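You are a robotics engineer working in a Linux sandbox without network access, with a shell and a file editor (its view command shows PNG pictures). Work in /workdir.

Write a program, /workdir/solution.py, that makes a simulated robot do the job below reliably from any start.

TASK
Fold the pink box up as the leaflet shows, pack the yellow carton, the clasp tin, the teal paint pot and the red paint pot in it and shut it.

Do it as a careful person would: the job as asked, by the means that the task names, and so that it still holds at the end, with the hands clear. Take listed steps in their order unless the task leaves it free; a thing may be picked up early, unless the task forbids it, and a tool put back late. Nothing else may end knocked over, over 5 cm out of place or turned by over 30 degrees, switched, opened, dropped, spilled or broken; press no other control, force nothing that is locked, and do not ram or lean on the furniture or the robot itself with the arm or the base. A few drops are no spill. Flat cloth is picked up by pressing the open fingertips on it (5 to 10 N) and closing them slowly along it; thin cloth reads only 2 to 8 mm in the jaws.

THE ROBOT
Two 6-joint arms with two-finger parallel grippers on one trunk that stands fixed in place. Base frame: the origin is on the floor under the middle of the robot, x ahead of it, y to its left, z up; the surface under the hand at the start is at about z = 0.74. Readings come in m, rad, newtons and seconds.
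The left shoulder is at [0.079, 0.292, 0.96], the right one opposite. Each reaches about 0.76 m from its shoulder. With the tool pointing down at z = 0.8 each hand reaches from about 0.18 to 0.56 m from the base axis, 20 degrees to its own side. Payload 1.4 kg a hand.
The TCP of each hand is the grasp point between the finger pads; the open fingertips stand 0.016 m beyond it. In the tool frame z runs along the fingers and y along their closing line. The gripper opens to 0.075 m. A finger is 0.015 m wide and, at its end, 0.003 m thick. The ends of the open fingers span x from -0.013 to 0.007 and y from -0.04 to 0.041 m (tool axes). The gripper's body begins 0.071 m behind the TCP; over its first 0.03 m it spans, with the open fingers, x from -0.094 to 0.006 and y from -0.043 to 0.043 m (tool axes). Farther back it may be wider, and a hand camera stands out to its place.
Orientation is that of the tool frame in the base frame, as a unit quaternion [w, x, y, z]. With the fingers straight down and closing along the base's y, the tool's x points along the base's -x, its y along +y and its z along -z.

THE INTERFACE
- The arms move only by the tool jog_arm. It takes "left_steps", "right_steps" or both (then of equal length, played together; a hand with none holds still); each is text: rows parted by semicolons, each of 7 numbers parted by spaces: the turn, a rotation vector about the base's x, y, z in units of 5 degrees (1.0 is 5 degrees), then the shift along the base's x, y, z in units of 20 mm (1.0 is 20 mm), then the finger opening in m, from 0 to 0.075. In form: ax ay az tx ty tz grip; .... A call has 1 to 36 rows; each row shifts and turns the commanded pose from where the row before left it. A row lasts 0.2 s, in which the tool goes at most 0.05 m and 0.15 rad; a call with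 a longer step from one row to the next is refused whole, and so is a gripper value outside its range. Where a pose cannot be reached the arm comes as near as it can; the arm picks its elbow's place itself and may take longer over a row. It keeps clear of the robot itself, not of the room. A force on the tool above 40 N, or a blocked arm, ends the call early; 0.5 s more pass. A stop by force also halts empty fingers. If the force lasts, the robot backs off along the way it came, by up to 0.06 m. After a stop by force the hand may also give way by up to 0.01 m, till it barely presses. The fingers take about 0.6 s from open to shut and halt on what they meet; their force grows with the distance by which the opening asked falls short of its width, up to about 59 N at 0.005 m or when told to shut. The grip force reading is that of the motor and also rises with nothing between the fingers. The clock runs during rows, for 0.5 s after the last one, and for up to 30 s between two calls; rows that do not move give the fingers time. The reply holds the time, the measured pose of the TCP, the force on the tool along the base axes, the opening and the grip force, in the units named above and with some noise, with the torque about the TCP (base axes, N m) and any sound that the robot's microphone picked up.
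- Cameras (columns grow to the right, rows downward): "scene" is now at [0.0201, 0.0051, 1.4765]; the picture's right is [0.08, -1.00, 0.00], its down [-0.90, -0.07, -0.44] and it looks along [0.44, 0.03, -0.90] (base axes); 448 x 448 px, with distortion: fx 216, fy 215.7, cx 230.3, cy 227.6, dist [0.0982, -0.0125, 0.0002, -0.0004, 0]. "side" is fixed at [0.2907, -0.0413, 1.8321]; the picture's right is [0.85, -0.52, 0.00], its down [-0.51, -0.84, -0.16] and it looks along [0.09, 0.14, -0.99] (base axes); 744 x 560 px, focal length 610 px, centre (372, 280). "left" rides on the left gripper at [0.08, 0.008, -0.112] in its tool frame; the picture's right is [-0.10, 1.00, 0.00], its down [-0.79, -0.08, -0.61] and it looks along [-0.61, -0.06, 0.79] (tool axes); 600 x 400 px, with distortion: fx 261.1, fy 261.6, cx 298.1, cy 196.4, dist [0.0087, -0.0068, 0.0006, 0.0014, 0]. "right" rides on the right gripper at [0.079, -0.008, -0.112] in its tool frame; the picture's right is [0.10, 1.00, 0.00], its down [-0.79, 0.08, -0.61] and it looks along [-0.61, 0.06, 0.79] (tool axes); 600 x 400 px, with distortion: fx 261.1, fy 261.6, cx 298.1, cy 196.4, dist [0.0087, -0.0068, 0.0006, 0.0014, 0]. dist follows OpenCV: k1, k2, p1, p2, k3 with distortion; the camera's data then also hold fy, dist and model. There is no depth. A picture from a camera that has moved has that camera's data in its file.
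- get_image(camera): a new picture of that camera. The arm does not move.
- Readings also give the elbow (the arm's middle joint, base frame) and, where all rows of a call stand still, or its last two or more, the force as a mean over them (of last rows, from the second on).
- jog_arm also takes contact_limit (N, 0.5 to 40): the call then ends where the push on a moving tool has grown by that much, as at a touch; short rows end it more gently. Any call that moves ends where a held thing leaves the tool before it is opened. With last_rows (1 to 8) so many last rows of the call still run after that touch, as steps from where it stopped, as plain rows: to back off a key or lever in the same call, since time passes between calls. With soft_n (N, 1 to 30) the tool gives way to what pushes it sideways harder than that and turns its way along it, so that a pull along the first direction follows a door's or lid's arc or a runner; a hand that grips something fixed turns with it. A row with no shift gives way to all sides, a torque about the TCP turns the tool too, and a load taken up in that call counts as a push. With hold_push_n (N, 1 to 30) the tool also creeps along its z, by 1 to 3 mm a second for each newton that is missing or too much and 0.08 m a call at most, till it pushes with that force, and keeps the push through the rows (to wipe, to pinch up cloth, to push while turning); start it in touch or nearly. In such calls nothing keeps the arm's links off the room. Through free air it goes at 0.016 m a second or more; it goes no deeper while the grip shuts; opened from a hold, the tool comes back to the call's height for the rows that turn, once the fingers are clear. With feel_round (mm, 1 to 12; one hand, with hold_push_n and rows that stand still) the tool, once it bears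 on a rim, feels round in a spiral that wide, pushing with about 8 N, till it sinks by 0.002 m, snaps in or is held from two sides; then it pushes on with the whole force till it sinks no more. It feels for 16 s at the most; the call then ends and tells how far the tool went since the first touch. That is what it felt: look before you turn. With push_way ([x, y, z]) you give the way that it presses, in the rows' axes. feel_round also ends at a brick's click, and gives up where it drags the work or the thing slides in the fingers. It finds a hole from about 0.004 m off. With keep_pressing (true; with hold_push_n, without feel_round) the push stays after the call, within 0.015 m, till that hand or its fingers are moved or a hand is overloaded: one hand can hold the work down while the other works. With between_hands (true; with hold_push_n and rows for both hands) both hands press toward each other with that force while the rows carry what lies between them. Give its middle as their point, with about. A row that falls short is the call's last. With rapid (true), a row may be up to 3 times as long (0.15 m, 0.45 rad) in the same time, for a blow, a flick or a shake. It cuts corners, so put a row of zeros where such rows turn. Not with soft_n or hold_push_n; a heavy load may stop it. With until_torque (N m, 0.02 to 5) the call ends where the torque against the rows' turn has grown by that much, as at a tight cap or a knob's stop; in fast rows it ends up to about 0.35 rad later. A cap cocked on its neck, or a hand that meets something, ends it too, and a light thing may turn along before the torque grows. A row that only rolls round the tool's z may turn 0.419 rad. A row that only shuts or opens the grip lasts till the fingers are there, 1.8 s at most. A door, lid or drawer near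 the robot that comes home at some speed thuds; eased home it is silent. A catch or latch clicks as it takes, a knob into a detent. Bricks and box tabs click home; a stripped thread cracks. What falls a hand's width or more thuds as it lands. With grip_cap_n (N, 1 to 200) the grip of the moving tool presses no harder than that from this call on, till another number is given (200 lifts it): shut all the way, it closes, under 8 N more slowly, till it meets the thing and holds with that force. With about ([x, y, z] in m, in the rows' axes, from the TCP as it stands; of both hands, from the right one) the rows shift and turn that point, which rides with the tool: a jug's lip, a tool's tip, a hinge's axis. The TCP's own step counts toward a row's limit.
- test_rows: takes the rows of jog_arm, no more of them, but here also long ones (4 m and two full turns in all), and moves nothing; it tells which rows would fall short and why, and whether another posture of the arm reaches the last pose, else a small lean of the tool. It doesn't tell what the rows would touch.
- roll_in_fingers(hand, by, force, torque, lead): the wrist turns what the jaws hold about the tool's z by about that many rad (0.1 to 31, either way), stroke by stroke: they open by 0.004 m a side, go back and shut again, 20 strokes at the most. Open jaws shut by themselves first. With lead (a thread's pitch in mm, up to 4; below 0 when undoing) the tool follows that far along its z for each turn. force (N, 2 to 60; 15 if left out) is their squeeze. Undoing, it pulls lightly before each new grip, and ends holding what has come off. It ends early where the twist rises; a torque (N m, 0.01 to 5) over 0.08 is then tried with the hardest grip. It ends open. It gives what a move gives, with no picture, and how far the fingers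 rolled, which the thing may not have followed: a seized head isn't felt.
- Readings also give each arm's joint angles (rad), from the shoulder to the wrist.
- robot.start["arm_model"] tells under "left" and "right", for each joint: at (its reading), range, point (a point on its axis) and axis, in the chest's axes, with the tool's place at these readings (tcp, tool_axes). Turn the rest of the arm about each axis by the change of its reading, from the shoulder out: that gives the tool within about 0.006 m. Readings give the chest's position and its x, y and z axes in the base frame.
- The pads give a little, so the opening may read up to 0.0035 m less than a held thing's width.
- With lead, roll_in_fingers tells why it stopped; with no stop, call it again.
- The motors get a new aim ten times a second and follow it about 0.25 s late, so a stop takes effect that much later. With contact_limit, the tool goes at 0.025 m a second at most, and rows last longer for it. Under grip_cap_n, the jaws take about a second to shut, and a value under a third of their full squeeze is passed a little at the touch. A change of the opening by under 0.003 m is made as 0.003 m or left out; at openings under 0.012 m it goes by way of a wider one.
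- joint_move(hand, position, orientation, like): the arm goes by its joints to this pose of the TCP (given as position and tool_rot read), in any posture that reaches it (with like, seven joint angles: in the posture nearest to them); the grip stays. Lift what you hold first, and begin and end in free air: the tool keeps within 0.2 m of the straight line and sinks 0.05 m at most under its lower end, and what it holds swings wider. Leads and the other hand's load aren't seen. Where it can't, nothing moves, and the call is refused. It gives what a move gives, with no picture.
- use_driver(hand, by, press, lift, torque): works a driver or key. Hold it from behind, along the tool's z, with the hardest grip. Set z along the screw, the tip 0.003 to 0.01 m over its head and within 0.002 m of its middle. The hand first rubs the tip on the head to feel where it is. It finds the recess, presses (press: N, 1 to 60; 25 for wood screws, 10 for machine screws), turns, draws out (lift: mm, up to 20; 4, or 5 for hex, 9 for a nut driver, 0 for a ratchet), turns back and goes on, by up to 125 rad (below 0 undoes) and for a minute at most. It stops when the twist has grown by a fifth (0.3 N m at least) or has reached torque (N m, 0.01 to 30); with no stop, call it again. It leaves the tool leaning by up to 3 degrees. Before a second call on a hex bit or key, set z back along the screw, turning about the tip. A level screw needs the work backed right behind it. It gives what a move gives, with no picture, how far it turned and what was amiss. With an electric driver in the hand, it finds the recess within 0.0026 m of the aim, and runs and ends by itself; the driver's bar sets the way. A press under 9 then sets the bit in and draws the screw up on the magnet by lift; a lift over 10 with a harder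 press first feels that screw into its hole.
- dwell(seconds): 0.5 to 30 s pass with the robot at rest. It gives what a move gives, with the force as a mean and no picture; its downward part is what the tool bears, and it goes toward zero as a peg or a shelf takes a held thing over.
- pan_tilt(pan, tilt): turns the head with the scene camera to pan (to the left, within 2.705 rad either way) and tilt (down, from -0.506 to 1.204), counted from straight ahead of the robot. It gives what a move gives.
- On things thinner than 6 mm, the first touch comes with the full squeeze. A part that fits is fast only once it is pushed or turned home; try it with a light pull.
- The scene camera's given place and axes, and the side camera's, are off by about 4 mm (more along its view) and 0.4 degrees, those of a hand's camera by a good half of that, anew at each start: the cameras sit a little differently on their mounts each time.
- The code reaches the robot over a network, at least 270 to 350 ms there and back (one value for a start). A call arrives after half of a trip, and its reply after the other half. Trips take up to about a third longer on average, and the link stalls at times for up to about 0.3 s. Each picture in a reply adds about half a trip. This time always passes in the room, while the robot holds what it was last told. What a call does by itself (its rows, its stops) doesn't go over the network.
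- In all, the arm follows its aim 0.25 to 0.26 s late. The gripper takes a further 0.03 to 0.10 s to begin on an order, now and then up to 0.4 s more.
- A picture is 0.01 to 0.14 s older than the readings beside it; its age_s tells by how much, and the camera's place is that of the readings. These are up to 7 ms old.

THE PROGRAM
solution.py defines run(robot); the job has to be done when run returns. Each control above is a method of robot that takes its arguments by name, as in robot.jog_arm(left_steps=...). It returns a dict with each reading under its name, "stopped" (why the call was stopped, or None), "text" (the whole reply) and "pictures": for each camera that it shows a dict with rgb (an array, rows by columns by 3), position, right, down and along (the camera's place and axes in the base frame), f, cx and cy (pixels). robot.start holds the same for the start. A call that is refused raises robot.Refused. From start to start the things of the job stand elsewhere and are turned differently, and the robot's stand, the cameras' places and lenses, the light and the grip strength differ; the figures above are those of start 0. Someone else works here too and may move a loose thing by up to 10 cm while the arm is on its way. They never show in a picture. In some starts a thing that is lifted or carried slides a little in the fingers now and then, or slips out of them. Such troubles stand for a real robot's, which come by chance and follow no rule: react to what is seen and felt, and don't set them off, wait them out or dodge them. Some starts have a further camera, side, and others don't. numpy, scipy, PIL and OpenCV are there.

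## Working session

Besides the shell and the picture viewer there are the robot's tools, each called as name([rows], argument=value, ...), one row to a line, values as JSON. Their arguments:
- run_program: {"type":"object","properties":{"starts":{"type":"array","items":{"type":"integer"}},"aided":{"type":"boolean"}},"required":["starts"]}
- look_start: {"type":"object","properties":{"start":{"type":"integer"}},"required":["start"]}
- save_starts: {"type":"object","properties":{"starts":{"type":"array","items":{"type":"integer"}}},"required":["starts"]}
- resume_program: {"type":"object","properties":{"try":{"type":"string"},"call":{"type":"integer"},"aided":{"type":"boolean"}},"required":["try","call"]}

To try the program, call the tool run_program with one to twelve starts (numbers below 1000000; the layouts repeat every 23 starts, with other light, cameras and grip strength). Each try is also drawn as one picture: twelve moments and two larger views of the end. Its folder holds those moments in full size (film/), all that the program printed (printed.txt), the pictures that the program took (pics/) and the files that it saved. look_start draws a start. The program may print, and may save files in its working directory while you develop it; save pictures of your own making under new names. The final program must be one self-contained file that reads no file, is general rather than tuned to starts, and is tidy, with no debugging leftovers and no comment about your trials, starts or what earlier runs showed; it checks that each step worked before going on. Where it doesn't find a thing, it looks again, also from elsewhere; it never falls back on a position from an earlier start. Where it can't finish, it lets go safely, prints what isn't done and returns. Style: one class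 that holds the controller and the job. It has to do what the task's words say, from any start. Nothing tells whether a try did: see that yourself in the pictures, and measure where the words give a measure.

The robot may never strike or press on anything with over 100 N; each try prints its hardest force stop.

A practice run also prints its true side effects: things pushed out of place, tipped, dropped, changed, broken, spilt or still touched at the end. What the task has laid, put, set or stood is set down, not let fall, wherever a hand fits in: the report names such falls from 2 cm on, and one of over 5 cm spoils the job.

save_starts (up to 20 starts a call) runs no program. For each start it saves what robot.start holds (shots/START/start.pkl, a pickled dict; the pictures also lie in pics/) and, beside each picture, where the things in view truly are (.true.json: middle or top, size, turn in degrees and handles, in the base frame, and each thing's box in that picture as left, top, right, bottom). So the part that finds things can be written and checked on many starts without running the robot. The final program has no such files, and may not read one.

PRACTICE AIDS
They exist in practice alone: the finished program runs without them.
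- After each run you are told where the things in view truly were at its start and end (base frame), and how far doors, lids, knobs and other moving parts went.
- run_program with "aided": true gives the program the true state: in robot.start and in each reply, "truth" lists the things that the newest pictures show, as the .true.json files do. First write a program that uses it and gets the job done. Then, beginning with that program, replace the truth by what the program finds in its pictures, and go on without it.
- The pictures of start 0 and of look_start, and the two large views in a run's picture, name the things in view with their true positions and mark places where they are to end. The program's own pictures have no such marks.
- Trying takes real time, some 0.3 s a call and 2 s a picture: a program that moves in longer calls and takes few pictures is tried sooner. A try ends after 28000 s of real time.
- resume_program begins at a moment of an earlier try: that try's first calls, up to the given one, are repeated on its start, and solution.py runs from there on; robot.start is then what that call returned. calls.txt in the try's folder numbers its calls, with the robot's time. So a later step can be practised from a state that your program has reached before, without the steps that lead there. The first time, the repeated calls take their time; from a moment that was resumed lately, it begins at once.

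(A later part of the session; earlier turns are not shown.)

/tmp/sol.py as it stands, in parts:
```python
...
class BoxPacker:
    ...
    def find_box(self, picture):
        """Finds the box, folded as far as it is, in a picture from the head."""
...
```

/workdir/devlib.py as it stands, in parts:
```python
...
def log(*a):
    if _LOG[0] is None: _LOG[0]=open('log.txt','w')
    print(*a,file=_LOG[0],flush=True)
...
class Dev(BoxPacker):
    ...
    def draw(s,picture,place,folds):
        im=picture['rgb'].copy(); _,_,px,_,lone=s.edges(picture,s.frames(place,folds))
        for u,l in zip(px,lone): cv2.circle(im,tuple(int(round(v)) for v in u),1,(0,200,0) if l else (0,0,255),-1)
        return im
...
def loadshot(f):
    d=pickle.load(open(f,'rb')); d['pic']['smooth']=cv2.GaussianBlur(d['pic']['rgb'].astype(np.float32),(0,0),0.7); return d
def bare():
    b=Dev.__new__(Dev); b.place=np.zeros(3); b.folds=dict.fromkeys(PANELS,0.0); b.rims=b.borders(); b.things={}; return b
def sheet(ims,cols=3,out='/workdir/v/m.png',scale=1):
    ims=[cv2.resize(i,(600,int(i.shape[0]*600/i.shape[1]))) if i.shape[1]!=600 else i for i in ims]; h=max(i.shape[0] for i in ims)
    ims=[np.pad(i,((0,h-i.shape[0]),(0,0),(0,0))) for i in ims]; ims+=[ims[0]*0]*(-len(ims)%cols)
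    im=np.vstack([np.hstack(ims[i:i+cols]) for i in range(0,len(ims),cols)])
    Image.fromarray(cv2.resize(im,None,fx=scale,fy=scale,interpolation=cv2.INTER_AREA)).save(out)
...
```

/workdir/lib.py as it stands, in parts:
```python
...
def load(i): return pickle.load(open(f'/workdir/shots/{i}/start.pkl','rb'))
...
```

```bash
cd /workdir && cat src/50_job.py; cat devlib.py; cat stub.py; cat build.py; cat show.sh; cat ed.py
```

```text
    # ------------------------------------------------------------------ the job

    def survey(self):
        """Finds the blank and the things, and calibrates the hands on the blank."""
        for pan in 0, -0.3, 0.3:
            if self.find_box(self.overview(pan)) and self.calibrate():
                break
        else:
            raise Stuck("the blank cannot be seen")
        picture = self.overview()
        if not self.find_things(picture):
            self.seek_things()
        self.table = self.bridged(self.bare_table(picture), 36)
        self.choose_lane()

    def showing(self, picture):
        """How clearly a picture shows each thing at its place in the box."""
        self.things = {name: self.slot(name) for name in THINGS}
        return {name: self.match(picture, name, place, 13, 1.3)[1] for name, place in self.things.items()}

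    def pack_all(self):
        """Packs the things; those that then do not show in the box are looked for on the table."""
        self.seek_things()
        for _ in range(3):
            for name in THINGS:
                if name not in self.packed:
                    self.pack(name)
            self.packed = {name: self.slot(name) for name, score in self.showing(self.look(0, 30)).items() if score > 0.3}
            if len(self.packed) < len(THINGS):
                self.find_things(self.overview())
                places = {name: self.things.get(name, self.slot(name)) for name in THINGS}
                self.packed = {name: place for name, place in places.items() if self.inside(place)}
            if len(self.packed) == len(THINGS):
                return
        raise Stuck("the things would not stay in the box")

    def close(self):
        """Shuts the lid; it stays down by itself only with its flap inside the front wall."""
        if self.folds["back wall"] > 30:
            self.look(0, 0, "back wall", "lid", guesses=(SHUT, AJAR))
        self.folds.update(AJAR)
        self.swing_lid("right")
        self.tuck_flap("left")
        picture = self.look(0, 0, "back wall", "lid", guesses=(SHUT, AJAR))
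        self.note("showing", self.showing(picture))
        if self.folds["back wall"] + self.folds["lid"] < 170 or np.mean(list(self.showing(picture).values())) > 0.45:
            raise Stuck("the lid did not stay shut")

    def steps(self):
        return {"finding the blank and the things": self.survey, "clearing the way": self.clear_the_way,
                "laying the blank straight": self.lay_blank, "raising the side walls": self.fold_sides,
                "turning the ears in": self.fold_ears, "making the front wall": self.fold_front,
                "folding the wings and the flap": self.fold_lid, "packing the things": self.pack_all,
                "shutting the lid": self.close}

    def withdraw(self):
        """Lets go of everything and takes the hands out of the way."""
        for hand in SIDE:
            with suppress(Stuck, self.robot.Refused):
                self.sync(hand)
                self.release(hand, min(75.0, self.opening(hand) + 20))
        for hand in SIDE:
            with suppress(Stuck, self.robot.Refused):
                self.park(hand)

    def attempt(self, step):
        """Does a step, and begins it afresh if it gets stuck; tells whether it was done."""
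        for _ in range(3):
            try:
                step()
                return True
            except (Stuck, self.robot.Refused) as trouble:
                print("Trouble:", trouble)
                self.withdraw()
        return False

    def work(self):
        left = list(itertools.dropwhile(lambda step: self.attempt(step[1]), self.steps().items()))
        self.withdraw()
        print("Not done: " + ", ".join(name for name, _ in left) if left else "The box is folded, packed and shut.")

    def note(self, *words):
        pass
"""development wrapper: builds box.py from src/, counts calls, prints truth, saves/restores state"""
import glob,pickle,os,sys,numpy as np,cv2,time,importlib.util
from PIL import Image
np.set_printoptions(precision=1,suppress=True,linewidth=220)
SRC=''.join(open(f).read() for f in sorted(glob.glob('/workdir/src/*.py')))
import types,linecache
box=types.ModuleType('box'); sys.modules['box']=box
linecache.cache['box.py']=(len(SRC),None,SRC.splitlines(True),'box.py')
exec(compile(SRC,'box.py','exec'),box.__dict__)
from box import *
AB={'left side':'LS','right side':'RS','left front ear':'LFE','right front ear':'RFE','left back ear':'LBE','right back ear':'RBE','front wall':'FW','wall top':'WT','inner wall':'IW','back wall':'BW','lid':'LID','left wing':'LW','right wing':'RW','flap':'FL'}
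_LOG=[None]
def log(*a):
    if _LOG[0] is None: _LOG[0]=open('log.txt','w')
    print(*a,file=_LOG[0],flush=True)
class Proxy:
    watch=False
    def __init__(s,robot): s.r=robot; s.start=robot.start; s.n=0; s.T={}; s.Refused=robot.Refused; s.note(robot.start); s.t=robot.start['t']; s.said=None
    def note(s,r):
        t=r.get('truth') or []
        s.fresh=t['things'] if isinstance(t,dict) else t
        for x in s.fresh:
            o=s.T.get(x['name'])
            if o and s.watch and x['name'] in list(THINGS)+['pink box'] and np.linalg.norm(np.subtract(o['centre'],x['centre']))>0.02: log('   !! #%d %s moved %s -> %s'%(s.n,x['name'],o['centre'],x['centre']))
        for x in s.fresh: s.T[x['name'].replace('pink box ','').replace('lid wing','wing').replace('lid flap','flap')]=x
    def __getattr__(s,k):
        def f(**kw):
            r=getattr(s.r,k)(**kw); s.n+=1; s.note(r); s.t=r.get('t',s.t); s.last=r
            ex=[l for l in r['text'].split('\n') if l and not l.startswith(('t:','left_','right_','chest','head','left joints','right joints','stops so far'))]
            if ex and k!='get_image': log('   >> #%d'%s.n,' | '.join(ex)[:260])
            return r
        return f
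class Dev(BoxPacker):
    def __init__(s,robot):
        p=Proxy(robot); s.log=[]; s.said={}; s.clicks=0
        if robot.start['t']>0.5:
            q=np.r_[robot.start['left_joint angles'],robot.start['right_joint angles']]
            fs=glob.glob('/workdir/states/%d_*.pkl'%round(robot.start['t']))+glob.glob('/workdir/states/%d_*.pkl'%(round(robot.start['t'])-1))
            d,f=min((np.abs(pickle.load(open(f,'rb'))['q']-q).max()-1e-12*os.path.getmtime(f),f) for f in fs)
            st=pickle.load(open(f,'rb')); s.__dict__.update(st['d']); p.n=st['n']; p.T={**st['T'],**p.T}; p.start=dict(robot.start,pictures=st['pics'])
            s.__dict__.setdefault('glare',dict.fromkeys(SIDE,0.0)); s.packed={k:s.things[k] for k in s.packed}; s.robot=p; s.reading=robot.start; s.rims=s.borders(); log('resumed',st['name'],'#',p.n,'dq %.4f'%d)
        else: super().__init__(p)
    def mark(s,name):
        s.said={}
        s.reading=s.robot.dwell(seconds=0.5)
        d={k:v for k,v in s.__dict__.items() if k not in('robot','reading','log','said')}
        pics={k:dict(v,rgb=np.broadcast_to(np.uint8(0),v['rgb'].shape)) for k,v in s.robot.start['pictures'].items()}
        pickle.dump(dict(d=d,n=s.robot.n,name=name,T=s.robot.T,pics=pics,q=np.r_[s.reading['left_joint angles'],s.reading['right_joint angles']]),open('/workdir/states/%d_%d.pkl'%(round(s.reading['t']),time.time_ns()),'wb'))
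        log('== MARK',name,'call',s.robot.n,'t%.0f'%s.robot.t,s.tr())
    def tr(s):
        now={x['name'] for x in s.robot.fresh}; T=s.robot.T
        o=' '.join('%s=%.0f'%(a,T[k]['now']) for k,a in AB.items() if k in T and T[k]['name'] in now and abs(T[k]['now']-s.said.get(k,0))>1.5)
        s.said.update({k:T[k]['now'] for k in AB if k in T and abs(T[k]['now']-s.said.get(k,0))>1.5})
        b=T.get('pink box')
        return o+(' | %.0f %.0f %.0f y%.0f t%s'%(*np.array(b['centre'])*1e3-ORIGIN,b['yaw'],b['tilt']) if b and 'pink box' in now else '')
    fine=()
    def move(s,paths,*a,**k):
        f=sys._getframe(1)
        while f.f_code.co_name in('go','insist'): f=f.f_back
        if f.f_code.co_name in s.fine and max(map(len,paths.values()))>1 and len(paths)==1:
            (h,aims),=paths.items()
            return all(s.move({h:[a]},**k) for i,a in enumerate(aims) if i==0 or a is not aims[i-1])
        ok=super().move(paths,*a,**k)
        names=[]; f=sys._getframe(1)
        while f and f.f_code.co_filename=='box.py': names.append('%s'%f.f_code.co_name); f=f.f_back
        names=[n for n in names if n not in('go','insist')]
        s.show(*paths,tag='<'.join(names[:3])+('' if ok else ' STOP'))
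        return ok
    def note(s,*w): log('   note',*[np.round(x,2) if isinstance(x,float) else x for x in w],*(['T',tplace(s,w[1])] if len(w)>1 and isinstance(w[1],str) and w[1] in s.robot.T and 'yaw' in s.robot.T[w[1]] else []))
    def measure(s,picture,names):
        ok=super().measure(picture,names); T=s.robot.T
        log('   LOOK #%d'%s.robot.n,'share %.2f'%ok,s.place,*(['err',s.place-tplace(s,'pink box')] if 'pink box' in T else []),' '.join('%s %.0f/%s'%(AB[k],s.folds[k],'%.0f'%T[k]['now'] if k in T else '?') for k in names))
        return ok
    def withdraw(s):
        import traceback
        if sys.exc_info()[0]: log('   TROUBLE #%d'%s.robot.n,repr(sys.exc_info()[1]),[x.name for x in traceback.extract_tb(sys.exc_info()[2])])
        super().withdraw()
    def loc(s,p): return about(EZ,-s.place[2])@(p-flat(s.place))
    def show(s,*hands,tag='',finger=None):
        o=[]
        for h in hands:
            o.append('%s tip %s err %s F %s w%.0f'%(h[0],s.loc(s.tip(h,finger)),about(EZ,-s.place[2])@(s.true_pose(h)[0]-s.aim[h].tcp),np.round(about(EZ,-s.place[2])@s.reading[h+'_contact_force']).astype(int),s.opening(h)))
        log('#%d t%.0f %s'%(s.robot.n,s.robot.t,tag),*o,s.tr())
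    def draw(s,picture,place,folds):
        im=picture['rgb'].copy(); _,_,px,_,lone=s.edges(picture,s.frames(place,folds))
        for u,l in zip(px,lone): cv2.circle(im,tuple(int(round(v)) for v in u),1,(0,200,0) if l else (0,0,255),-1)
        return im
    def shoot(s,camera):
        p=super().shoot(camera); s.last_pic=None
        pickle.dump(dict(pic={k:v for k,v in p.items() if k!='smooth'},place=s.place,folds=s.folds,T=s.robot.T,fresh=[x['name'] for x in s.robot.fresh],cam=camera,aim=s.aim),open('shot_%03d.pkl'%s.robot.n,'wb'))
        return p
def loadshot(f):
    d=pickle.load(open(f,'rb')); d['pic']['smooth']=cv2.GaussianBlur(d['pic']['rgb'].astype(np.float32),(0,0),0.7); return d
def bare():
    b=Dev.__new__(Dev); b.place=np.zeros(3); b.folds=dict.fromkeys(PANELS,0.0); b.rims=b.borders(); b.things={}; return b
def sheet(ims,cols=3,out='/workdir/v/m.png',scale=1):
    ims=[cv2.resize(i,(600,int(i.shape[0]*600/i.shape[1]))) if i.shape[1]!=600 else i for i in ims]; h=max(i.shape[0] for i in ims)
    ims=[np.pad(i,((0,h-i.shape[0]),(0,0),(0,0))) for i in ims]; ims+=[ims[0]*0]*(-len(ims)%cols)
    im=np.vstack([np.hstack(ims[i:i+cols]) for i in range(0,len(ims),cols)])
    Image.fromarray(cv2.resize(im,None,fx=scale,fy=scale,interpolation=cv2.INTER_AREA)).save(out)
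def relocate(d,name,hand,to):
    """dev only: move an item by truth"""
    t=d.robot.T[name]; p=np.array(t['centre'])*1e3-ORIGIN; h=t['size'][2]*1e3; w=t['size'][1]*1e3
    base=np.array([60,300*SIDE[hand],0]); rad=unit(flat(p-base)); pitch=np.clip((np.linalg.norm(flat(p-base))-440)/5,0,38)
    out=about(EZ,t['yaw'])@EY if 'carton' in name else np.cross(EZ,rad)
    R=d.stance(hand,out,0,pitch); a=d.tip_at(flat(p,5),R,min(75,w+24))
    if pitch>5: a=a._replace(tcp=flat(p,max(h/2,17)))
    d.travel({hand:a._replace(tcp=a.tcp+30*EZ)}); d.settle(hand,within=2); d.go(hand,a,speed=80)
    g=a._replace(grip=0); d.go(hand,g,grip_cap_n=15); w2=d.opening(hand)
    to=flat(to,a.tcp[2]); b=g._replace(tcp=to+1*EZ,axes=d.stance(hand,EY,0,pitch))
    d.travel({hand:b._replace(tcp=to+12*EZ)},over=80); d.go(hand,b,speed=40); d.go(hand,b._replace(grip=min(75,w+20)),grip_cap_n=200); d.let_go(hand)
    print(name,'w %.1f'%w2,'->',d.robot.T[name]['centre'],d.robot.T[name]['tilt'])
def lk(d,hand,u,v,folds,**k):
    n=d.look(hand,u,v,folds,**k); print('look',n,d.place,{AB[k]:round(d.folds[k]) for k in folds},'T:',d.tr())
P0=np.array([[104,7,-145],[105,-20,-146],[82,-20,-133],[-2,15,-59],[3,-53,-62],[3,53,-62],[-88,52,-87],[-94,-55,-80],[6,-59,-114],[6,59,-114],[-69,47,-148],[-94,-55,-120],[0,0,0]],float)
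def margin(aim,hand='right'):
    P=P0.copy(); P[4:10,1]+=np.sign(P[4:10,1])*aim.grip/75*17
    if hand=='left': P[:,1]*=-1
    W=aim.tcp+(P+(0,0,16))@aim.axes.T
    return (W[:,0]-157+np.clip(W[:,2]-124,0,None)*3).min()
def state(pat):
    st=pickle.load(open(sorted(glob.glob('/workdir/states/%s_*.pkl'%pat))[-1],'rb')); b=bare(); b.__dict__.update(st['d']); return b

def tplace(d,name):
    t=d.robot.T[name]; return np.array([t['centre'][0]*1e3,t['centre'][1]*1e3,t['yaw']])

def play(robot,first=None,last=None,fine=()):
    import traceback
    d=Dev(robot); d.robot.watch=False; out=[]; d.fine=fine
    steps=list(d.steps().values()); names=[f.__name__ for f in steps]
    k=names.index(first) if first else (names.index(d.done)+1 if hasattr(d,'done') else 0)
    try:
        for f in steps[k:names.index(last)+1 if last else None]:
            n0=d.robot.n
            if not d.attempt(f): raise Stuck('gave up')
            d.done=f.__name__; d.mark(f.__name__); out.append('%s#%d'%(f.__name__,d.robot.n))
        if not last: d.withdraw()
    except Exception as e:
        log(traceback.format_exc()); out.append('FAIL#%d %s: %r'%(d.robot.n,f.__name__,e))
    print(*out,'t%.0f'%d.robot.t)
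    return d
import sys; sys.path.insert(0,'/workdir')
from devlib import *
def run(robot):
    play(robot)
"""builds the single-file solution"""
import glob,re,sys
s=''.join(open(f).read() for f in sorted(glob.glob('/workdir/src/*.py')))
s=re.sub(r'\n *self\.note\(.*\)(?=\n)','',s)
s=re.sub(r'\n *self\.scores = .*(?=\n)','',s)
s=re.sub(r'\n\n    def note\(self, \*words\):\n        pass','',s)
s=s.rstrip('\n')+'\n\n\ndef run(robot):\n    BoxPacker(robot).work()\n'
assert 'note' not in s and 'scores' not in s
compile(s,'solution.py','exec')
open(sys.argv[1] if len(sys.argv)>1 else '/workdir/solution.py','w').write(s)
print(len(s.splitlines()),'lines, longest',max(map(len,s.splitlines())))
show () 
{ 
    awk -v a=$2 -v b=$3 '{ if (match($0,/^#[0-9]+/)) n=substr($0,2,RLENGTH-1)+0; if (n>=a && n<=b) print }' runs/$1/log.txt | sed 's/<fold_front//; s/<attempt//; s/  */ /g' | cut -c1-190
}
def sub(f,a,b,n=1):
    f={'h':'src/00_head.py','a':'src/10_arm.py','s':'src/20_see.py','f':'src/30_fold.py','t':'src/40_things.py','j':'src/50_job.py','d':'devlib.py'}.get(f,f)
    s=open(f).read(); assert a in s,(f,a); open(f,'w').write(s.replace(a,b) if n==0 else s.replace(a,b,n))
def method(f,name,new):
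    """replace a whole method (with its decorator)"""
    import re
    f={'h':'src/00_head.py','a':'src/10_arm.py','s':'src/20_see.py','f':'src/30_fold.py','t':'src/40_things.py','j':'src/50_job.py','d':'devlib.py'}.get(f,f)
    s=open(f).read()
    m=re.search(r'(    @staticmethod\n)?    def %s\(.*?(?=\n\n    (?:def |@|# -)|\n\n\n|\n*\Z)'%name,s,re.S); assert m,name
    new=new.strip('\n'); open(f,'w').write(s[:m.start()]+new+s[m.end()+(2 if not new else 0):])
```

```bash
cd /workdir && . ./show.sh; for s in 60 64; do echo == $s; grep "LOOK\|MARK\|>>\|note\|TROUBLE" runs/060_start$s/log.txt | tail -22 | cut -c1-330; done
```

```text
== 60
   note seen teal paint pot [435.  181.5   0. ] 0.78 1.58 T [ 408.  180. -179.]
   note seen yellow carton [ 504.5 -229.   -41. ] 0.8 17.18 T [ 476. -227.  140.]
   note seen yellow carton [ 504.5 -229.5  -40. ] 0.8 0.5 T [ 476. -227.  140.]
   note seen clasp tin [ 286. -215.    0.] 0.62 14.92 T [ 259. -212.   -5.]
   note seen clasp tin [ 260.  -143.5    0. ] 0.39 76.08 T [ 214. -301.   -5.]
== MARK clear_the_way call 83 t156  | 336 -3 1 y-89 t0
   LOOK #91 share 0.95 [375.4 -35.5 -88.8] err [28.4 -3.5  0.2] 
== MARK lay_blank call 92 t176  | 347 -32 2 y-89 t0
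   LOOK #114 share 0.96 [374.4 -35.2 -88.8] err [28.4 -3.2  0.2] LS 21/21 RS 13/13
   LOOK #145 share 0.89 [373.8 -36.2 -88.8] err [27.8 -3.2 -0.8] LS 83/83 RS 82/82
== MARK fold_sides call 146 t292 LS=83 RS=82 LFE=-13 RFE=-11 LBE=-13 RBE=-11 | 346 -33 1 y-88 t0
   LOOK #195 share 0.80 [373.6 -38.1 -88.1] err [27.6 -6.1  0.9] RFE 81/80 RBE 82/83 LFE 80/79 LBE 75/81
== MARK fold_ears call 196 t386 LS=78 RS=77 LFE=79 RFE=80 LBE=81 RBE=83 | 346 -32 1 y-89 t0
   LOOK #204 share 0.84 [403.4 -35.5 -44.9] err [27.4 -3.5  0.1] 
   >> #205 right hand out of reach, approached as far as the arm can: row 22 (row 22: the arm would meet the robot's body; short by 0.013 m and 0.0 rad)
   TROUBLE #205 Stuck('an arm was stopped on its way') ['attempt', 'fold_front', 'roll_front', 'travel']
   LOOK #219 share 0.84 [403.2 -34.9 -44.9] err [27.2 -3.9  0.1] 
   >> #220 right hand out of reach, approached as far as the arm can: row 22 (row 22: the arm would meet the robot's body; short by 0.011 m and 0.0 rad)
   TROUBLE #220 Stuck('an arm was stopped on its way') ['attempt', 'fold_front', 'roll_front', 'travel']
   LOOK #234 share 0.83 [402.8 -35.1 -45.2] err [26.8 -3.1 -0.2] 
   >> #235 right hand out of reach, approached as far as the arm can: row 22 (row 22: the arm would meet the robot's body; short by 0.012 m and 0.0 rad)
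   TROUBLE #235 Stuck('an arm was stopped on its way') ['attempt', 'fold_front', 'roll_front', 'travel']
== 64
== MARK fold_sides call 133 t268 LS=80 RS=82 LFE=-6 RFE=-13 LBE=-6 RBE=-13 | 374 -1 1 y-91 t0
   LOOK #180 share 0.83 [378.    4.8 -91. ] err [4.  4.8 0. ] RFE 79/79 RBE 83/83 LFE 79/79 LBE 82/81
== MARK fold_ears call 181 t357 LS=76 RS=79 LFE=79 RFE=79 LBE=81 RBE=83 | 374 0 1 y-91 t0
   LOOK #188 share 0.82 [400.2   0.6 -44.7] err [2.2 2.6 0.3] 
   >> #205 stopped in row 1 (right hand): the held thing left the tool; the commanded pose is now the measured one
   >> #225 right hand out of reach, approached as far as the arm can: row 4 (row 4: the arm would meet the other arm; short by 0.026 m and 0.0 rad)
   TROUBLE #225 Stuck('an arm was stopped on its way') ['attempt', 'fold_front', 'latch', 'press', 'travel']
   >> #228 left hand out of reach, approached as far as the arm can: row 1 (row 1: the arm would meet the other arm; short by 0.036 m and 0.0 rad)
   >> #231 right hand out of reach, approached as far as the arm can: row 2 (row 2: the arm would meet the other arm; short by 0.032 m and 0.0 rad)
   >> #232 left hand out of reach, approached as far as the arm can: row 2 (row 2: the arm would meet the other arm; short by 0.03 m and 0.0 rad)
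   LOOK #240 share 0.48 [402.6   3.9 -44.9] err [1.6 2.9 0.1] 
   >> #276 right hand out of reach, approached as far as the arm can: row 4 (row 4: the arm would meet the other arm; short by 0.026 m and 0.0 rad) | the right forearm leant on something, up to 6 N
   TROUBLE #276 Stuck('an arm was stopped on its way') ['attempt', 'fold_front', 'latch', 'press', 'travel']
   >> #279 left hand out of reach, approached as far as the arm can: row 1 (row 1: the arm would meet the other arm; short by 0.036 m and 0.0 rad)
   >> #282 right hand out of reach, approached as far as the arm can: row 2 (row 2: the arm would meet the other arm; short by 0.032 m and 0.0 rad)
   >> #283 left hand out of reach, approached as far as the arm can: row 2 (row 2: the arm would meet the other arm; short by 0.029 m and 0.0 rad)
   LOOK #291 share 0.49 [398.3  -0.6 -44.8] err [1.3 2.4 0.2] 
   >> #326 right hand out of reach, approached as far as the arm can: row 4 (row 4: the arm would meet the other arm; short by 0.025 m and 0.0 rad) | the right forearm leant on something, up to 5 N
   TROUBLE #326 Stuck('an arm was stopped on its way') ['attempt', 'fold_front', 'latch', 'press', 'travel']
   >> #329 left hand out of reach, approached as far as the arm can: row 1 (row 1: the arm would meet the other arm; short by 0.036 m and 0.0 rad)
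   >> #332 right hand out of reach, approached as far as the arm can: row 2 (row 2: the arm would meet the other arm; short by 0.034 m and 0.0 rad)
   >> #333 left hand out of reach, approached as far as the arm can: row 2 (row 2: the arm would meet the other arm; short by 0.033 m and 0.0 rad)
```

```bash
cd /workdir && . ./show.sh; for s in 67; do echo == $s; grep "LOOK\|MARK\|>>\|note\|TROUBLE" runs/060_start$s/log.txt | head -30 | cut -c1-330; done; echo; grep "LOOK\|MARK\|>>\|note\|TROUBLE" runs/060_start50/log.txt | sed -n '1,200p' | cut -c1-200 | awk '/MARK fold_front/{p=1} p' | head -50
```

```text
== 67
== MARK survey call 44 t89  | 360 -100 1 y-54 t0
   note seen red paint pot [513. 200.   0.] 0.79 6.73 T [509. 193.  75.]
   note seen red paint pot [513.5 201.5   0. ] 0.8 1.58 T [509. 193.  75.]
   TROUBLE #60 Stuck('the table could not be cleared for the box') ['attempt', 'clear_the_way']
   TROUBLE #68 Stuck('the table could not be cleared for the box') ['attempt', 'clear_the_way']
   TROUBLE #76 Stuck('the table could not be cleared for the box') ['attempt', 'clear_the_way']

== MARK fold_front call 277 t546 LS=91 RS=89 LFE=90 RFE=90 LBE=82 RBE=82 FW=89 WT=82 IW=97 | 407 4 1 y-44 t0
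   LOOK #289 share 0.94 [353.5 -10.7 -89.9] err [-3.5 -2.7  0.1] BW 18/18
   LOOK #321 share 0.97 [359.3 -11.5 -93.5] err [-1.7 -3.5  0.5] RW 102/99 LW 53/52
   LOOK #340 share 0.98 [361.8 -13.6 -95.1] err [-2.2 -3.6 -0.1] RW 101/99 LW 64/63
   LOOK #359 share 0.98 [362.8 -13.6 -96.5] err [-2.2 -2.6  0.5] RW 99/99 LW 65/63
   LOOK #377 share 0.98 [363.7 -14.4 -97.5] err [-2.3 -2.4  0.5] RW 100/99 LW 64/63
   TROUBLE #377 Stuck('the wings would not stay folded') ['attempt', 'fold_lid', 'repeat']
   LOOK #398 share 0.88 [362.8 -13.9 -97.7] err [-3.2 -1.9  0.3] BW 17/18
   LOOK #416 share 0.98 [365.3 -15.3 -98.7] err [-2.7 -2.3  0.3] RW 99/98 LW 64/63
   LOOK #436 share 0.98 [367.1 -15.8 -99.8] err [-1.9 -1.8  0.2] RW 99/98 LW 64/63
   LOOK #455 share 0.98 [ 368.9  -16.5 -100.8] err [-2.1 -2.5  0.2] RW 98/98 LW 65/63
   LOOK #474 share 0.98 [ 371.4  -16.5 -101.9] err [-2.6 -1.5  0.1] RW 98/98 LW 66/63
   TROUBLE #474 Stuck('the wings would not stay folded') ['attempt', 'fold_lid', 'repeat']
   LOOK #494 share 0.66 [ 350.8  -12.2 -101.2] err [-23.2   2.8   0.8] BW 20/17
   >> #506 stopped in row 6 (left hand): the force on the tool passed its limit at 40 N (the readings are from after the stop); the commanded pose is now the measured one
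   LOOK #515 share 0.77 [ 350.4  -14.1 -103.8] err [-18.6   0.9   1.2] RW 100/98 LW 86/64
   LOOK #528 share 0.80 [ 395.7   32.9 -179.4] err [-4.3 -2.1  0.6] BW 15/15
   LOOK #542 share 0.90 [ 394.9   29.9 -179.1] err [-5.1 -4.1  0.9] FL 57/54
== MARK fold_lid call 543 t1112 LS=90 RS=89 LBE=82 RBE=82 WT=82 BW=15 LW=64 RW=98 FL=54 | 400 34 1 y-180 t0
   LOOK #550 share 0.82 [ 398.4   33.8 -179.3] err [-1.6 -0.2  0.7] 
   note seen yellow carton [ 341.5 -391.     1. ] 0.66 4.61 T [ 345. -388.    0.]
   note seen yellow carton [ 341. -392.    0.] 0.67 1.12 T [ 345. -388.    0.]
   LOOK #569 share 0.81 [ 399.4   33.1 -179.5] err [-0.6 -0.9  0.5] 
   note seen clasp tin [ 330.  -295.5    0. ] 0.69 3.91 T [ 332. -292. -151.]
   note seen clasp tin [ 329.5 -295.5    0. ] 0.68 0.5 T [ 332. -292. -151.]
   LOOK #589 share 0.80 [ 398.    34.4 -179.2] err [-2.   0.4  0.8] 
   note seen teal paint pot [286.  299.5   0. ] 0.76 7.02 T [286. 299.  28.]
   note seen teal paint pot [286.  299.5   0. ] 0.78 0.0 T [286. 299.  28.]
   LOOK #610 share 0.81 [ 398.8   33.5 -179.3] err [-1.2 -0.5  0.7] 
   note seen red paint pot [448.  317.5   0. ] 0.81 5.1 T [ 449.  318. -142.]
   note seen red paint pot [449.  317.5   0. ] 0.82 1.0 T [ 449.  318. -142.]
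   LOOK #630 share 0.79 [ 397.4   33.2 -179.2] err [-2.6 -0.8  0.8] 
== MARK pack_all call 631 t1272 LS=90 RS=89 LFE=90 RFE=90 LBE=82 RBE=82 FW=89 WT=82 IW=97 BW=15 | 400 34 1 y-180 t0
   >> #636 stopped in row 32 (right hand): the force on the tool passed its limit at 42 N (the readings are from after the stop); the commanded pose is now the measured one
   LOOK #663 share 0.80 [ 398.3   36.3 -180.5] err [   0.3   -0.7 -359.5] BW 94/77 LID 84/54
   LOOK #663 share 0.74 [ 397.9   36.2 -180.8] err [  -0.1   -0.8 -359.8] BW 95/77 LID 88/54
   note showing {'yellow carton': np.float64(0.6878156953276058), 'clasp tin': np.float64(0.6439784526824951), 'teal paint pot': np.float64(0.7466638846830889), 'red paint pot': np.float64(0.474384178
   TROUBLE #663 Stuck('the lid did not stay shut') ['attempt', 'close']
   LOOK #673 share 0.77 [ 398.4   36.5 -180.4] err [   0.4   -0.5 -359.4] BW 94/77 LID 85/54
   LOOK #673 share 0.73 [ 397.7   36.3 -180.7] err [  -0.3   -0.7 -359.7] BW 95/77 LID 88/54
   >> #678 stopped in row 32 (right hand): the force on the tool passed its limit at 46 N (the readings are from after the stop); the commanded pose is now the measured one
   TROUBLE #680 Stuck('the jaws did not get round the back of the box') ['attempt', 'close', 'swing_lid']
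   LOOK #693 share 0.60 [ 395.7   42.6 -180.9] err [   1.7  -10.4 -359.9] BW 54/33 LID 120/82
   LOOK #693 share 0.59 [ 396.9   50.2 -179. ] err [   2.9   -2.8 -358. ] BW 61/33 LID 46/82
   TROUBLE #699 Stuck('the jaws did not get round the back of the box') ['attempt', 'close', 'swing_lid']
```

```bash
cd /workdir && . ./show.sh; head -60 runs/060_start60/log.txt | cut -c1-200; ls runs/060_start60 | head -50
```

```text
#1 t2 travel<park<overview l tip [255.7 281.  265. ] err [0.2 1.  0. ] F [ 1 -1  2] w75 r tip [ 256.1 -280.2  265.1] err [ 0.6 -0.1  0.1] F [ 2 -1  1] w75  | 336 -3 1 y-89 t0
#2 t5 travel<swing_aside<overview l tip [213.8 427.2 265.2] err [1.4 3.  0.2] F [1 2 1] w75 r tip [ 212.  -425.2  264.1] err [-0.3 -1.  -0.9] F [-2  2 -2] w75  | 336 -3 1 y-89 t0
#5 t9 travel<park<overview l tip [255.6 280.6 263.9] err [ 0.1  0.6 -1.1] F [-2  0 -2] w75 r tip [ 256.7 -280.7  265.3] err [ 1.1 -0.7  0.3] F [2 0 2] w75  | 336 -3 1 y-89 t0
#6 t13 travel<calibrate<survey l tip [-110.   -54.8  137. ] err [-0.5 -0.2 -0.7] F [0 0 2] w0  | 336 -3 1 y-89 t0
#8 t16 travel<calibrate<survey l tip [-21.  -48.8  87.9] err [-1.   0.2 -0.9] F [ 0 -1  3] w0  | 336 -3 1 y-89 t0
#10 t19 travel<calibrate<survey l tip [-121.1  -47.   136.4] err [-1.3  0.1  0.7] F [-1  1 -2] w0  | 336 -3 1 y-89 t0
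#12 t22 travel<calibrate<survey l tip [ 58.  -56.8  84.7] err [-1.7  0.8  0.5] F [-5 -3  0] w0  | 336 -3 1 y-89 t0
#14 t26 travel<calibrate<survey l tip [-104.6  105.8   87. ] err [-0.7  0.1 -0.7] F [ 1  4 -1] w0  | 336 -3 1 y-89 t0
#16 t31 travel<calibrate<survey l tip [-107.    31.4   88.3] err [-1.1 -1.2 -0.5] F [ 2  4 -1] w0  | 336 -3 1 y-89 t0
#18 t34 travel<calibrate<survey l tip [-117.6   31.8  135.8] err [ 0.  -0.7  0.1] F [-3 -2  0] w0  | 336 -3 1 y-89 t0
#20 t37 travel<calibrate<survey l tip [-116.9  105.4   84.7] err [-0.4 -0.4  0.4] F [-3 -5  0] w0  | 336 -3 1 y-89 t0
#22 t42 travel<park<calibrate l tip [-287.4 -106.5  265.7] err [ 0.2 -1.   0.8] F [2 1 2] w0  | 336 -3 1 y-89 t0
#23 t46 travel<calibrate<survey r tip [ 93.2 -58.7 137.7] err [ 0.1 -0.6 -0. ] F [ 1 -3  0] w0  | 336 -3 1 y-89 t0
#25 t49 travel<calibrate<survey r tip [  5.3 -48.3  89. ] err [ 0.8 -0.1  0.1] F [0 0 2] w0  | 336 -3 1 y-89 t0
#27 t52 travel<calibrate<survey r tip [108.7 -50.  135.5] err [ 1.7 -0.  -0.2] F [ 0  1 -2] w0  | 336 -3 1 y-89 t0
#29 t56 travel<calibrate<survey r tip [-70.9 -54.4  84.5] err [ 1.7 -0.6  0.2] F [ 6 -5  1] w0  | 336 -3 1 y-89 t0
#31 t60 travel<calibrate<survey r tip [ 98.6 101.9  86.4] err [ 1.8 -1.6 -1.3] F [-1  0 -2] w0  | 336 -3 1 y-89 t0
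#33 t65 travel<calibrate<survey r tip [97.9 29.8 89. ] err [ 1.3 -0.6  0.1] F [-1  0 -2] w0  | 336 -3 1 y-89 t0
#35 t69 travel<calibrate<survey r tip [109.3  29.9 137. ] err [ 1.  -0.1  1.2] F [ 4 -3 -2] w0  | 336 -3 1 y-89 t0
#37 t72 travel<calibrate<survey r tip [110.4 101.9  84.6] err [ 0.6 -1.3  0.4] F [ 3 -6  1] w0  | 336 -3 1 y-89 t0
#39 t77 travel<park<calibrate r tip [ 273.7 -113.9  265.4] err [ 0.3 -0.1  0.4] F [-1  2  2] w0  | 336 -3 1 y-89 t0
#40 t79 travel<swing_aside<overview l tip [-431.1 -145.7  265.3] err [-0.  -0.   0.3] F [ 0 -1 -1] w0 r tip [ 418.2 -160.6  265.5] err [ 1.3 -1.3  0.6] F [ 0 -1 -3] w0  | 336 -3 1 y-89 t0
#43 t84 travel<park<overview l tip [-286.5 -105.1  264.8] err [-0.1 -0.2 -0.1] F [ 0 -1 -2] w0 r tip [ 275.2 -115.   265.7] err [ 1.7 -1.1  0.7] F [0 0 0] w0  | 336 -3 1 y-89 t0
== MARK survey call 44 t89  | 336 -3 1 y-89 t0
#45 t92 travel<take<put_aside l tip [-184.4   58.3   72.8] err [-1.3  0.9  1.3] F [-2  0  2] w56  | 336 -3 1 y-89 t0
#46 t93 settle<take<put_aside l tip [-183.1   57.3   71.1] err [-0.  -0.  -0.4] F [-2 -3  1] w56  | 336 -3 1 y-89 t0
   note seen teal paint pot [434.5 180.    0. ] 0.77 16.01 T [ 408.  180. -179.]
#48 t95 travel<take<put_aside l tip [-183.6   73.1   57.7] err [-0.4 -0.3  1.1] F [ 0 -3  1] w56  | 336 -3 1 y-89 t0
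   note seen teal paint pot [435.  181.5   0. ] 0.78 1.58 T [ 408.  180. -179.]
#50 t98 take<put_aside<clear_the_way l tip [-185.4   73.6   12.6] err [-0.8 -0.4  1. ] F [-1  0  3] w56  | 336 -3 1 y-89 t0
#51 t100 take<put_aside<clear_the_way l tip [-184.6   73.4   11.7] err [ 0.  -0.5  0.1] F [1 0 0] w33  | 336 -3 1 y-89 t0
#52 t102 bring<put<put_aside l tip [-259.4   88.4   54.2] err [-0.3 -1.7 -0.3] F [ 0 -2  0] w33  | 336 -3 1 y-89 t0
#53 t104 settle<bring<put l tip [-260.    90.5   55.2] err [-0.6  0.4  0.6] F [-1 -6  1] w33  | 336 -3 1 y-89 t0
#54 t105 bring<put<put_aside l tip [-259.2   91.1   12.4] err [0.1 1.  0.8] F [-1 -1  2] w33  | 336 -3 1 y-89 t0
#55 t106 release<put<put_aside l tip [-259.3   91.    12.4] err [0.  0.9 0.8] F [-1 -1  1] w33  | 336 -3 1 y-89 t0
#56 t108 release<put<put_aside l tip [-260.    90.2   11.4] err [-0.6  0.  -0.2] F [ 0 -1  1] w43  | 336 -3 1 y-89 t0
#57 t109 release<put<put_aside l tip [-259.3   89.5   80.9] err [ 0.1 -0.6 -0.7] F [ 0 -1 -3] w43  | 336 -3 1 y-89 t0
#58 t112 travel<park<take l tip [-286.5 -104.6  265.3] err [-0.2  0.4  0.3] F [-1  1  0] w43  | 336 -3 1 y-89 t0
#59 t115 travel<take<put_aside r tip [225.4 118.1  66.4] err [ 1.  -1.5  0.3] F [ 1 -3  2] w70  | 336 -3 1 y-89 t0
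#60 t116 settle<take<put_aside r tip [224.7 119.2  66.2] err [ 0.4 -0.4  0.1] F [ 0  1 -1] w70  | 336 -3 1 y-89 t0
   note seen yellow carton [ 504.5 -229.   -41. ] 0.8 17.18 T [ 476. -227.  140.]
#62 t118 travel<take<put_aside r tip [228.5 136.   52.1] err [ 1.4 -0.6  1. ] F [ 2 -5  1] w70  | 336 -3 1 y-89 t0
#63 t119 settle<take<put_aside r tip [227.1 136.8  51.6] err [-0.   0.2  0.5] F [ 1 -5  0] w70  | 336 -3 1 y-89 t0
   note seen yellow carton [ 504.5 -229.5  -40. ] 0.8 0.5 T [ 476. -227.  140.]
#65 t122 take<put_aside<clear_the_way r tip [227.6 136.    5.2] err [-0.1 -0.5 -0.8] F [-1  0  2] w70  | 336 -3 1 y-89 t0
#66 t124 take<put_aside<clear_the_way r tip [226.6 135.4   4.8] err [-1.  -1.1 -1.2] F [-1  0  2] w47  | 336 -3 1 y-89 t0
#67 t127 bring<put<put_aside r tip [331.4 187.   47.8] err [ 1.  -1.5 -1.2] F [-1 -7  0] w47  | 336 -3 1 y-89 t0
#68 t128 settle<bring<put r tip [330.1 187.8  47.8] err [-0.3 -0.8 -1.2] F [ 0  3 -1] w47  | 336 -3 1 y-89 t0
#69 t130 settle<bring<put r tip [330.2 188.5  48.3] err [-0.2 -0.2 -0.8] F [ 1  6 -1] w47  | 336 -3 1 y-89 t0
#70 t131 bring<put<put_aside r tip [330.4 189.1   6.9] err [0.  0.3 0.8] F [0 0 1] w47  | 336 -3 1 y-89 t0
#71 t132 release<put<put_aside r tip [330.7 189.    6.8] err [0.3 0.2 0.7] F [-1  0  1] w47  | 336 -3 1 y-89 t0
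#72 t134 release<put<put_aside r tip [330.9 189.4   6.7] err [0.5 0.6 0.6] F [ 0 -4  1] w58  | 336 -3 1 y-89 t0
#73 t135 release<put<put_aside r tip [330.4 188.8  75.6] err [-0.1  0.1 -0.5] F [ 0  2 -3] w58  | 336 -3 1 y-89 t0
#74 t138 travel<take<put_aside r tip [204.6 -96.6  66.1] err [ 0.2 -0.3 -0. ] F [-1  0  3] w72  | 336 -3 1 y-89 t0
   note seen clasp tin [ 286. -215.    0.] 0.62 14.92 T [ 259. -212.   -5.]
#76 t140 travel<take<put_aside r tip [209.2 -82.7  50.5] err [ 0.9 -0.8 -0.5] F [ 1 -4  1] w72  | 336 -3 1 y-89 t0
   note seen clasp tin [ 260.  -143.5    0. ] 0.39 76.08 T [ 214. -301.   -5.]
#78 t144 travel<park<overview r tip [ 275.5 -115.6  264.5] err [ 2.  -1.6 -0.5] F [ 0 -1 -4] w72  | 336 -3 1 y-89 t0
#79 t146 travel<swing_aside<overview l tip [-432.4 -144.8  265.1] err [-1.3  0.8  0.1] F [ 1 -1 -2] w43 r tip [ 417.9 -159.9  264.8] err [ 1.  -0.6 -0.2] F [0 2 3] w72  | 336 -3 1 y-89 t0
#82 t151 travel<park<overview l tip [-287.6 -105.9  265.3] err [-1.2 -0.9  0.4] F [0 0 0] w43 r tip [ 274.8 -115.6  264.8] err [ 1.2 -1.7 -0.2] F [1 0 1] w72  | 336 -3 1 y-89 t0
calls.txt
film
film.png
log.txt
pics
printed.txt
shot_004.pkl
shot_007.pkl
shot_009.pkl
shot_011.pkl
shot_013.pkl
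shot_015.pkl
shot_017.pkl
shot_019.pkl
shot_021.pkl
shot_024.pkl
shot_026.pkl
shot_028.pkl
shot_030.pkl
shot_032.pkl
shot_034.pkl
shot_036.pkl
shot_038.pkl
shot_042.pkl
shot_047.pkl
shot_049.pkl
shot_061.pkl
shot_064.pkl
shot_075.pkl
shot_077.pkl
shot_081.pkl
shot_091.pkl
shot_114.pkl
shot_145.pkl
shot_195.pkl
shot_204.pkl
shot_219.pkl
shot_234.pkl
solution.py
```

```bash
cd /workdir && cat t_cal.py | head -40; cat > t_cal2.py <<'EOF'
from devlib import *
def load_state(call,name,t):
    best=[]
    for f in glob.glob('/workdir/states/%d_*.pkl'%t)+glob.glob('/workdir/states/%d_*.pkl'%(t+1))+glob.glob('/workdir/states/%d_*.pkl'%(t-1)):
        st=pickle.load(open(f,'rb'))
        if st['n']==call and st['name']==name: best.append(st)
    return best
def survey_state(run):
    import re
    l=[x for x in open(f'runs/{run}/log.txt') if 'MARK survey' in x][0]
    call,t=map(int,re.search(r'call (\d+) t(\d+)',l).groups())
    sh=sorted(glob.glob(f'runs/{run}/shot_*.pkl'))
    d=[loadshot(f) for f in sh if int(f[-7:-4])<call]
    T=d[-1]['T']['pink box']['centre']
    sts=[s for s in load_state(call,'survey',t) if np.allclose(s['T']['pink box']['centre'],T,atol=2e-4)]
    sts.sort(key=lambda s:np.abs(s['d']['place']-d[-1]['place']).max())
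    return sts[0],d
if __name__=='__main__':
  for run in sys.argv[1:]:
    st,d=survey_state(run)
    T=st['T']['pink box']; true=np.array([T['centre'][0]*1e3,T['centre'][1]*1e3,T['yaw']])
    print(run,'first err',d[1]['place']-true,'final err',st['d']['place']-true,'z',T['centre'][2]*1e3-740, 'eye',d[0]['pic']['eye'])
    for h in SIDE: print('   ',h,np.degrees(st['d']['skew'][h][:6]),st['d']['skew'][h][6:12])
EOF
python t_cal2.py $(cd runs; ls -d 060_*)
```

```text
from devlib import *
import re
np.set_printoptions(precision=1,suppress=True,linewidth=220)
def load_state(r):
    fs=sorted(glob.glob(r+'/shot_*.pkl')); d=loadshot([f for f in fs if int(f[-7:-4])>40][0])
    for f in glob.glob('states/[78]?_*.pkl'):
        st=pickle.load(open(f,'rb'))
        if np.allclose(st['d']['place'],d['place']): return st
class Off(Dev):
    def travel(s,*a,**k): pass
    def park(s,*a): pass
    def survey_poses(s,h): return [None]*sum(d['cam']==h for d in s.shots)
    def shoot(s,h):
        d=s.shots.pop(0); p=d['pic']; s.q=p['q']; p['eye'],p['view']=s.camera_pose(h,p['q']); return p
    def angles(s,h): return s.q
def recal(r):
    st=load_state(r); b=Off.__new__(Off); b.__dict__.update(st['d']); b.rims=b.borders(); b.things={}; b.skew={h:np.zeros(15) for h in SIDE}
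    sh=[loadshot(f) for f in sorted(glob.glob(r+'/shot_*.pkl'))]; n=1+sum(1 for f in glob.glob(r+'/shot_*.pkl') if int(f[-7:-4])<40)-1
    b.place=np.array([400,0,0.]); b.find_box(sh[0]['pic']); b.shots=sh[1:n]; b.sights=b.calibrate(); return b,sh[n:],sh[0]['T']
if __name__=='__main__':
  A=[];L=[]
  for r in sorted(glob.glob('runs/047_*')):
    b,sh,T=recal(r); old=load_state(r)['d']; g=b.place[:2]-np.array(T['pink box']['centre'][:2])*1e3; o=r[-2:]+' %d g%s'%(len(b.sights),g)
    for i in range(1,len(sh)-1,3):
        d,e=sh[i],sh[i+1]; h=d['cam']; aim=d['aim'][h]; p=d['pic']; p['eye'],p['view']=b.camera_pose(h,p['q'])
        k=min(THINGS,key=lambda k:np.linalg.norm(np.array(d['T'][k]['centre'][:2])*1e3-aim.tcp[:2])); c=np.array(d['T'][k]['centre'][:2])*1e3; c2=np.array(e['T'][k]['centre'][:2])*1e3
        pl,sc=b.match(p,k,c,20,1.3)
        low=aim._replace(tcp=aim.tcp-40*EZ); sk=b.skew; b.skew=old['skew']; q=b.joints(h,low); b.skew=sk; tcp=b.true_pose(h,q)[0]
        y=aim.axes[:2,1]; cam=unit(aim.axes[:2,0])
        lat=(tcp[:2]-(pl[:2]+c2-c))@y
        o+=' |%s %4.1f lat %4.1f %.2f'%(k[0],(pl[:2]-c-g)@cam,lat,sc); A.append((pl[:2]-c-g)@cam); L.append(lat)
    print(o)
  print(np.median(A),np.std(np.clip(A,-8,8)),np.median(L),np.std(np.clip(L,-8,8)))
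060_start47 first err [-8.5  1.4 -0.2] final err [-7.7  1.2 -0.3] z 1.0 eye [ 24.3  -0.1 751.7]
    left [-0.2 -0.2  0.8 -2.6  0.6  0.7] [-15.    0.4   0.8  -2.5  -1.4   2.6]
    right [-0.2 -0.3  1.   0.7 -1.2 -1.9] [ 0.1 -0.  -0.8 -0.2 -0.6  0.2]
060_start50 first err [ 1.2 -4.4  0.5] final err [ 0.7 -2.2  0.2] z 1.0 eye [ 24.4  -0.  751.8]
    left [-0.1  0.2  0.1  0.9 -0.7 -0.5] [ 5.2 -0.5 -0.6  1.4 -0.7 -4. ]
    right [-0.4  0.8 -0.2  1.2 -0.6  4.2] [ 4.4 -5.9  2.2 -0.5 -0.6  0.9]
060_start51 first err [-6.5 -3.3  0.5] final err [-6.1 -2.5 -0. ] z 1.0 eye [ 24.3   0.  751.8]
    left [ 0.2 -0.1  0.4  2.2  1.5 -3.3] [ 4.8 -6.2 -2.7  1.4 -0.7 -1.8]
    right [ 0.6 -0.5  0.7 -1.6  3.8  0.1] [-11.8   3.8   0.9   4.   -0.5  -3.2]
060_start56 first err [ 2.6 -7.9 -0.5] final err [ 2.  -4.6 -0.3] z 1.0 eye [ 24.4   0.1 751.8]
    left [ 0.3  0.7 -0.8  7.2  2.8  0.6] [25.5 -8.  -8.   1.3  0.9 -0.8]
    right [-0.1  0.2  0.3 -3.6  1.3 -1.8] [-12.3  -1.5   2.4  -3.   -1.5  -1.8]
060_start57 first err [-4.8  0.7  0. ] final err [-4.2  1.4  0. ] z 1.0 eye [ 24.4  -0.1 751.8]
    left [-0.4  0.2  0.2 -3.5  0.2  1.8] [-18.6   1.3   1.7  -3.1  -2.1   0.6]
    right [-0.6 -0.   0.5  1.8 -2.6 -2.8] [ 6.6 -3.3 -2.5 -1.2 -2.6  0.6]
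060_start60 first err [32.2 -4.9  0.9] final err [29.  -1.7 -0.1] z 1.0 eye [ 24.3  -0.1 751.7]
    left [-0.4 -0.1  0.3  3.4  0.7 -1. ] [43.5 -5.  -3.6 -3.2 -0.7 -3.3]
    right [-0.   0.2  0.2 -1.4  0.3  4.4] [23.9 -3.8  1.2 -1.2  2.1 -1.8]
060_start61 first err [ 0.6 -1.   0.5] final err [0.5 0.2 1. ] z 1.0 eye [ 24.2   0.1 751.6]
    left [-0.6 -0.2  0.9 -0.7  0.7 -1.3] [-0.1 -4.9  0.2  1.5  0.2 -3.1]
    right [ 0.3  0.2  0.5 -1.3 -0.2 -2.8] [ 2.1  1.4  0.4 -4.3  1.8  0.3]
060_start62 first err [3.7 1.7 0.4] final err [3.8 0.2 0.4] z 1.0 eye [ 24.4  -0.1 751.8]
    left [ 0.1 -0.1  0.5 -2.3  0.7  1.7] [-4.4  1.6 -0.3 -1.8 -1.7  0.5]
    right [ 0.3 -0.2  0.8 -0.4  1.7 -2. ] [ 3.9  2.7 -1.  -0.8  0.3 -0.7]
060_start63 first err [-2.1  0.2  0.8] final err [-1.7  2.1  0.9] z 1.0 eye [ 24.3   0.1 751.7]
    left [-0.3  0.   0.1 -3.   0.6  2.4] [-17.5  -0.1  -0.4  -0.9  -1.3   0.6]
    right [-1.   0.3  0.4  2.3 -3.6 -0.2] [ 9.6 -5.2 -1.8 -0.5  0.8 -2.6]
060_start64 first err [3.4 3.9 0.1] final err [ 2.5  2.6 -0.2] z 1.0 eye [ 24.3  -0.1 751.7]
    left [-0.3 -0.2  0.7  0.2 -0.7  2.7] [ 6.8  5.3 -1.8 -2.6 -0.5 -0.1]
    right [ 0.  -0.1  1.  -0.1  0.2  2.5] [ 7.8 -1.5 -0.6 -1.5 -1.1 -1.1]
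060_start65 first err [-5.4  2.7 -0.6] final err [-3.9  1.5 -0.5] z 1.0 eye [ 24.3  -0.1 751.8]
    left [-0.2  0.   0.5 -1.7 -0.4 -3.8] [-7.9 -0.4 -0.3 -2.7 -0.1 -0.9]
    right [-0.1  0.2  0.  -3.7  1.4  1.1] [-18.9   3.6   1.7   2.9  -0.6  -5.3]
060_start67 first err [5.1 8.4 0.6] final err [4.9 5.2 0.3] z 1.0 eye [ 24.4   0.  751.8]
    left [-0.3 -0.   0.3 -0.8  0.7 -2.5] [ 1.8  2.3 -0.8  1.7  0.9 -4.1]
    right [ 0.3  0.1  0.1 -1.1  1.5 -0.3] [ 0.5  6.5 -0.6  3.3  0.4 -2.7]
```

```bash
cd /workdir && python - <<'EOF'
from devlib import *
from t_cal2 import survey_state
st,d=survey_state('060_start60')
b=bare(); ims=[]
T=st['T']['pink box']; true=np.array([T['centre'][0]*1e3,T['centre'][1]*1e3,T['yaw']])
for x in d[0],d[-1]:
    p=x['pic']; b.place=np.array([400,0,0.]); ok=b.find_box(p); print(ok,b.place,true)
    def up(im): return cv2.resize(im[100:400,70:370],None,fx=2,fy=2,interpolation=cv2.INTER_CUBIC)
    ims+=[up(p['rgb']),up(b.draw(p,b.place,b.folds)),up(b.draw(p,true,b.folds))]
sheet(ims,3)
EOF
```

```text
True [368.2  -7.9 -88.1] [336.  -3. -89.]
True [368.1  -7.5 -88.2] [336.  -3. -89.]
```

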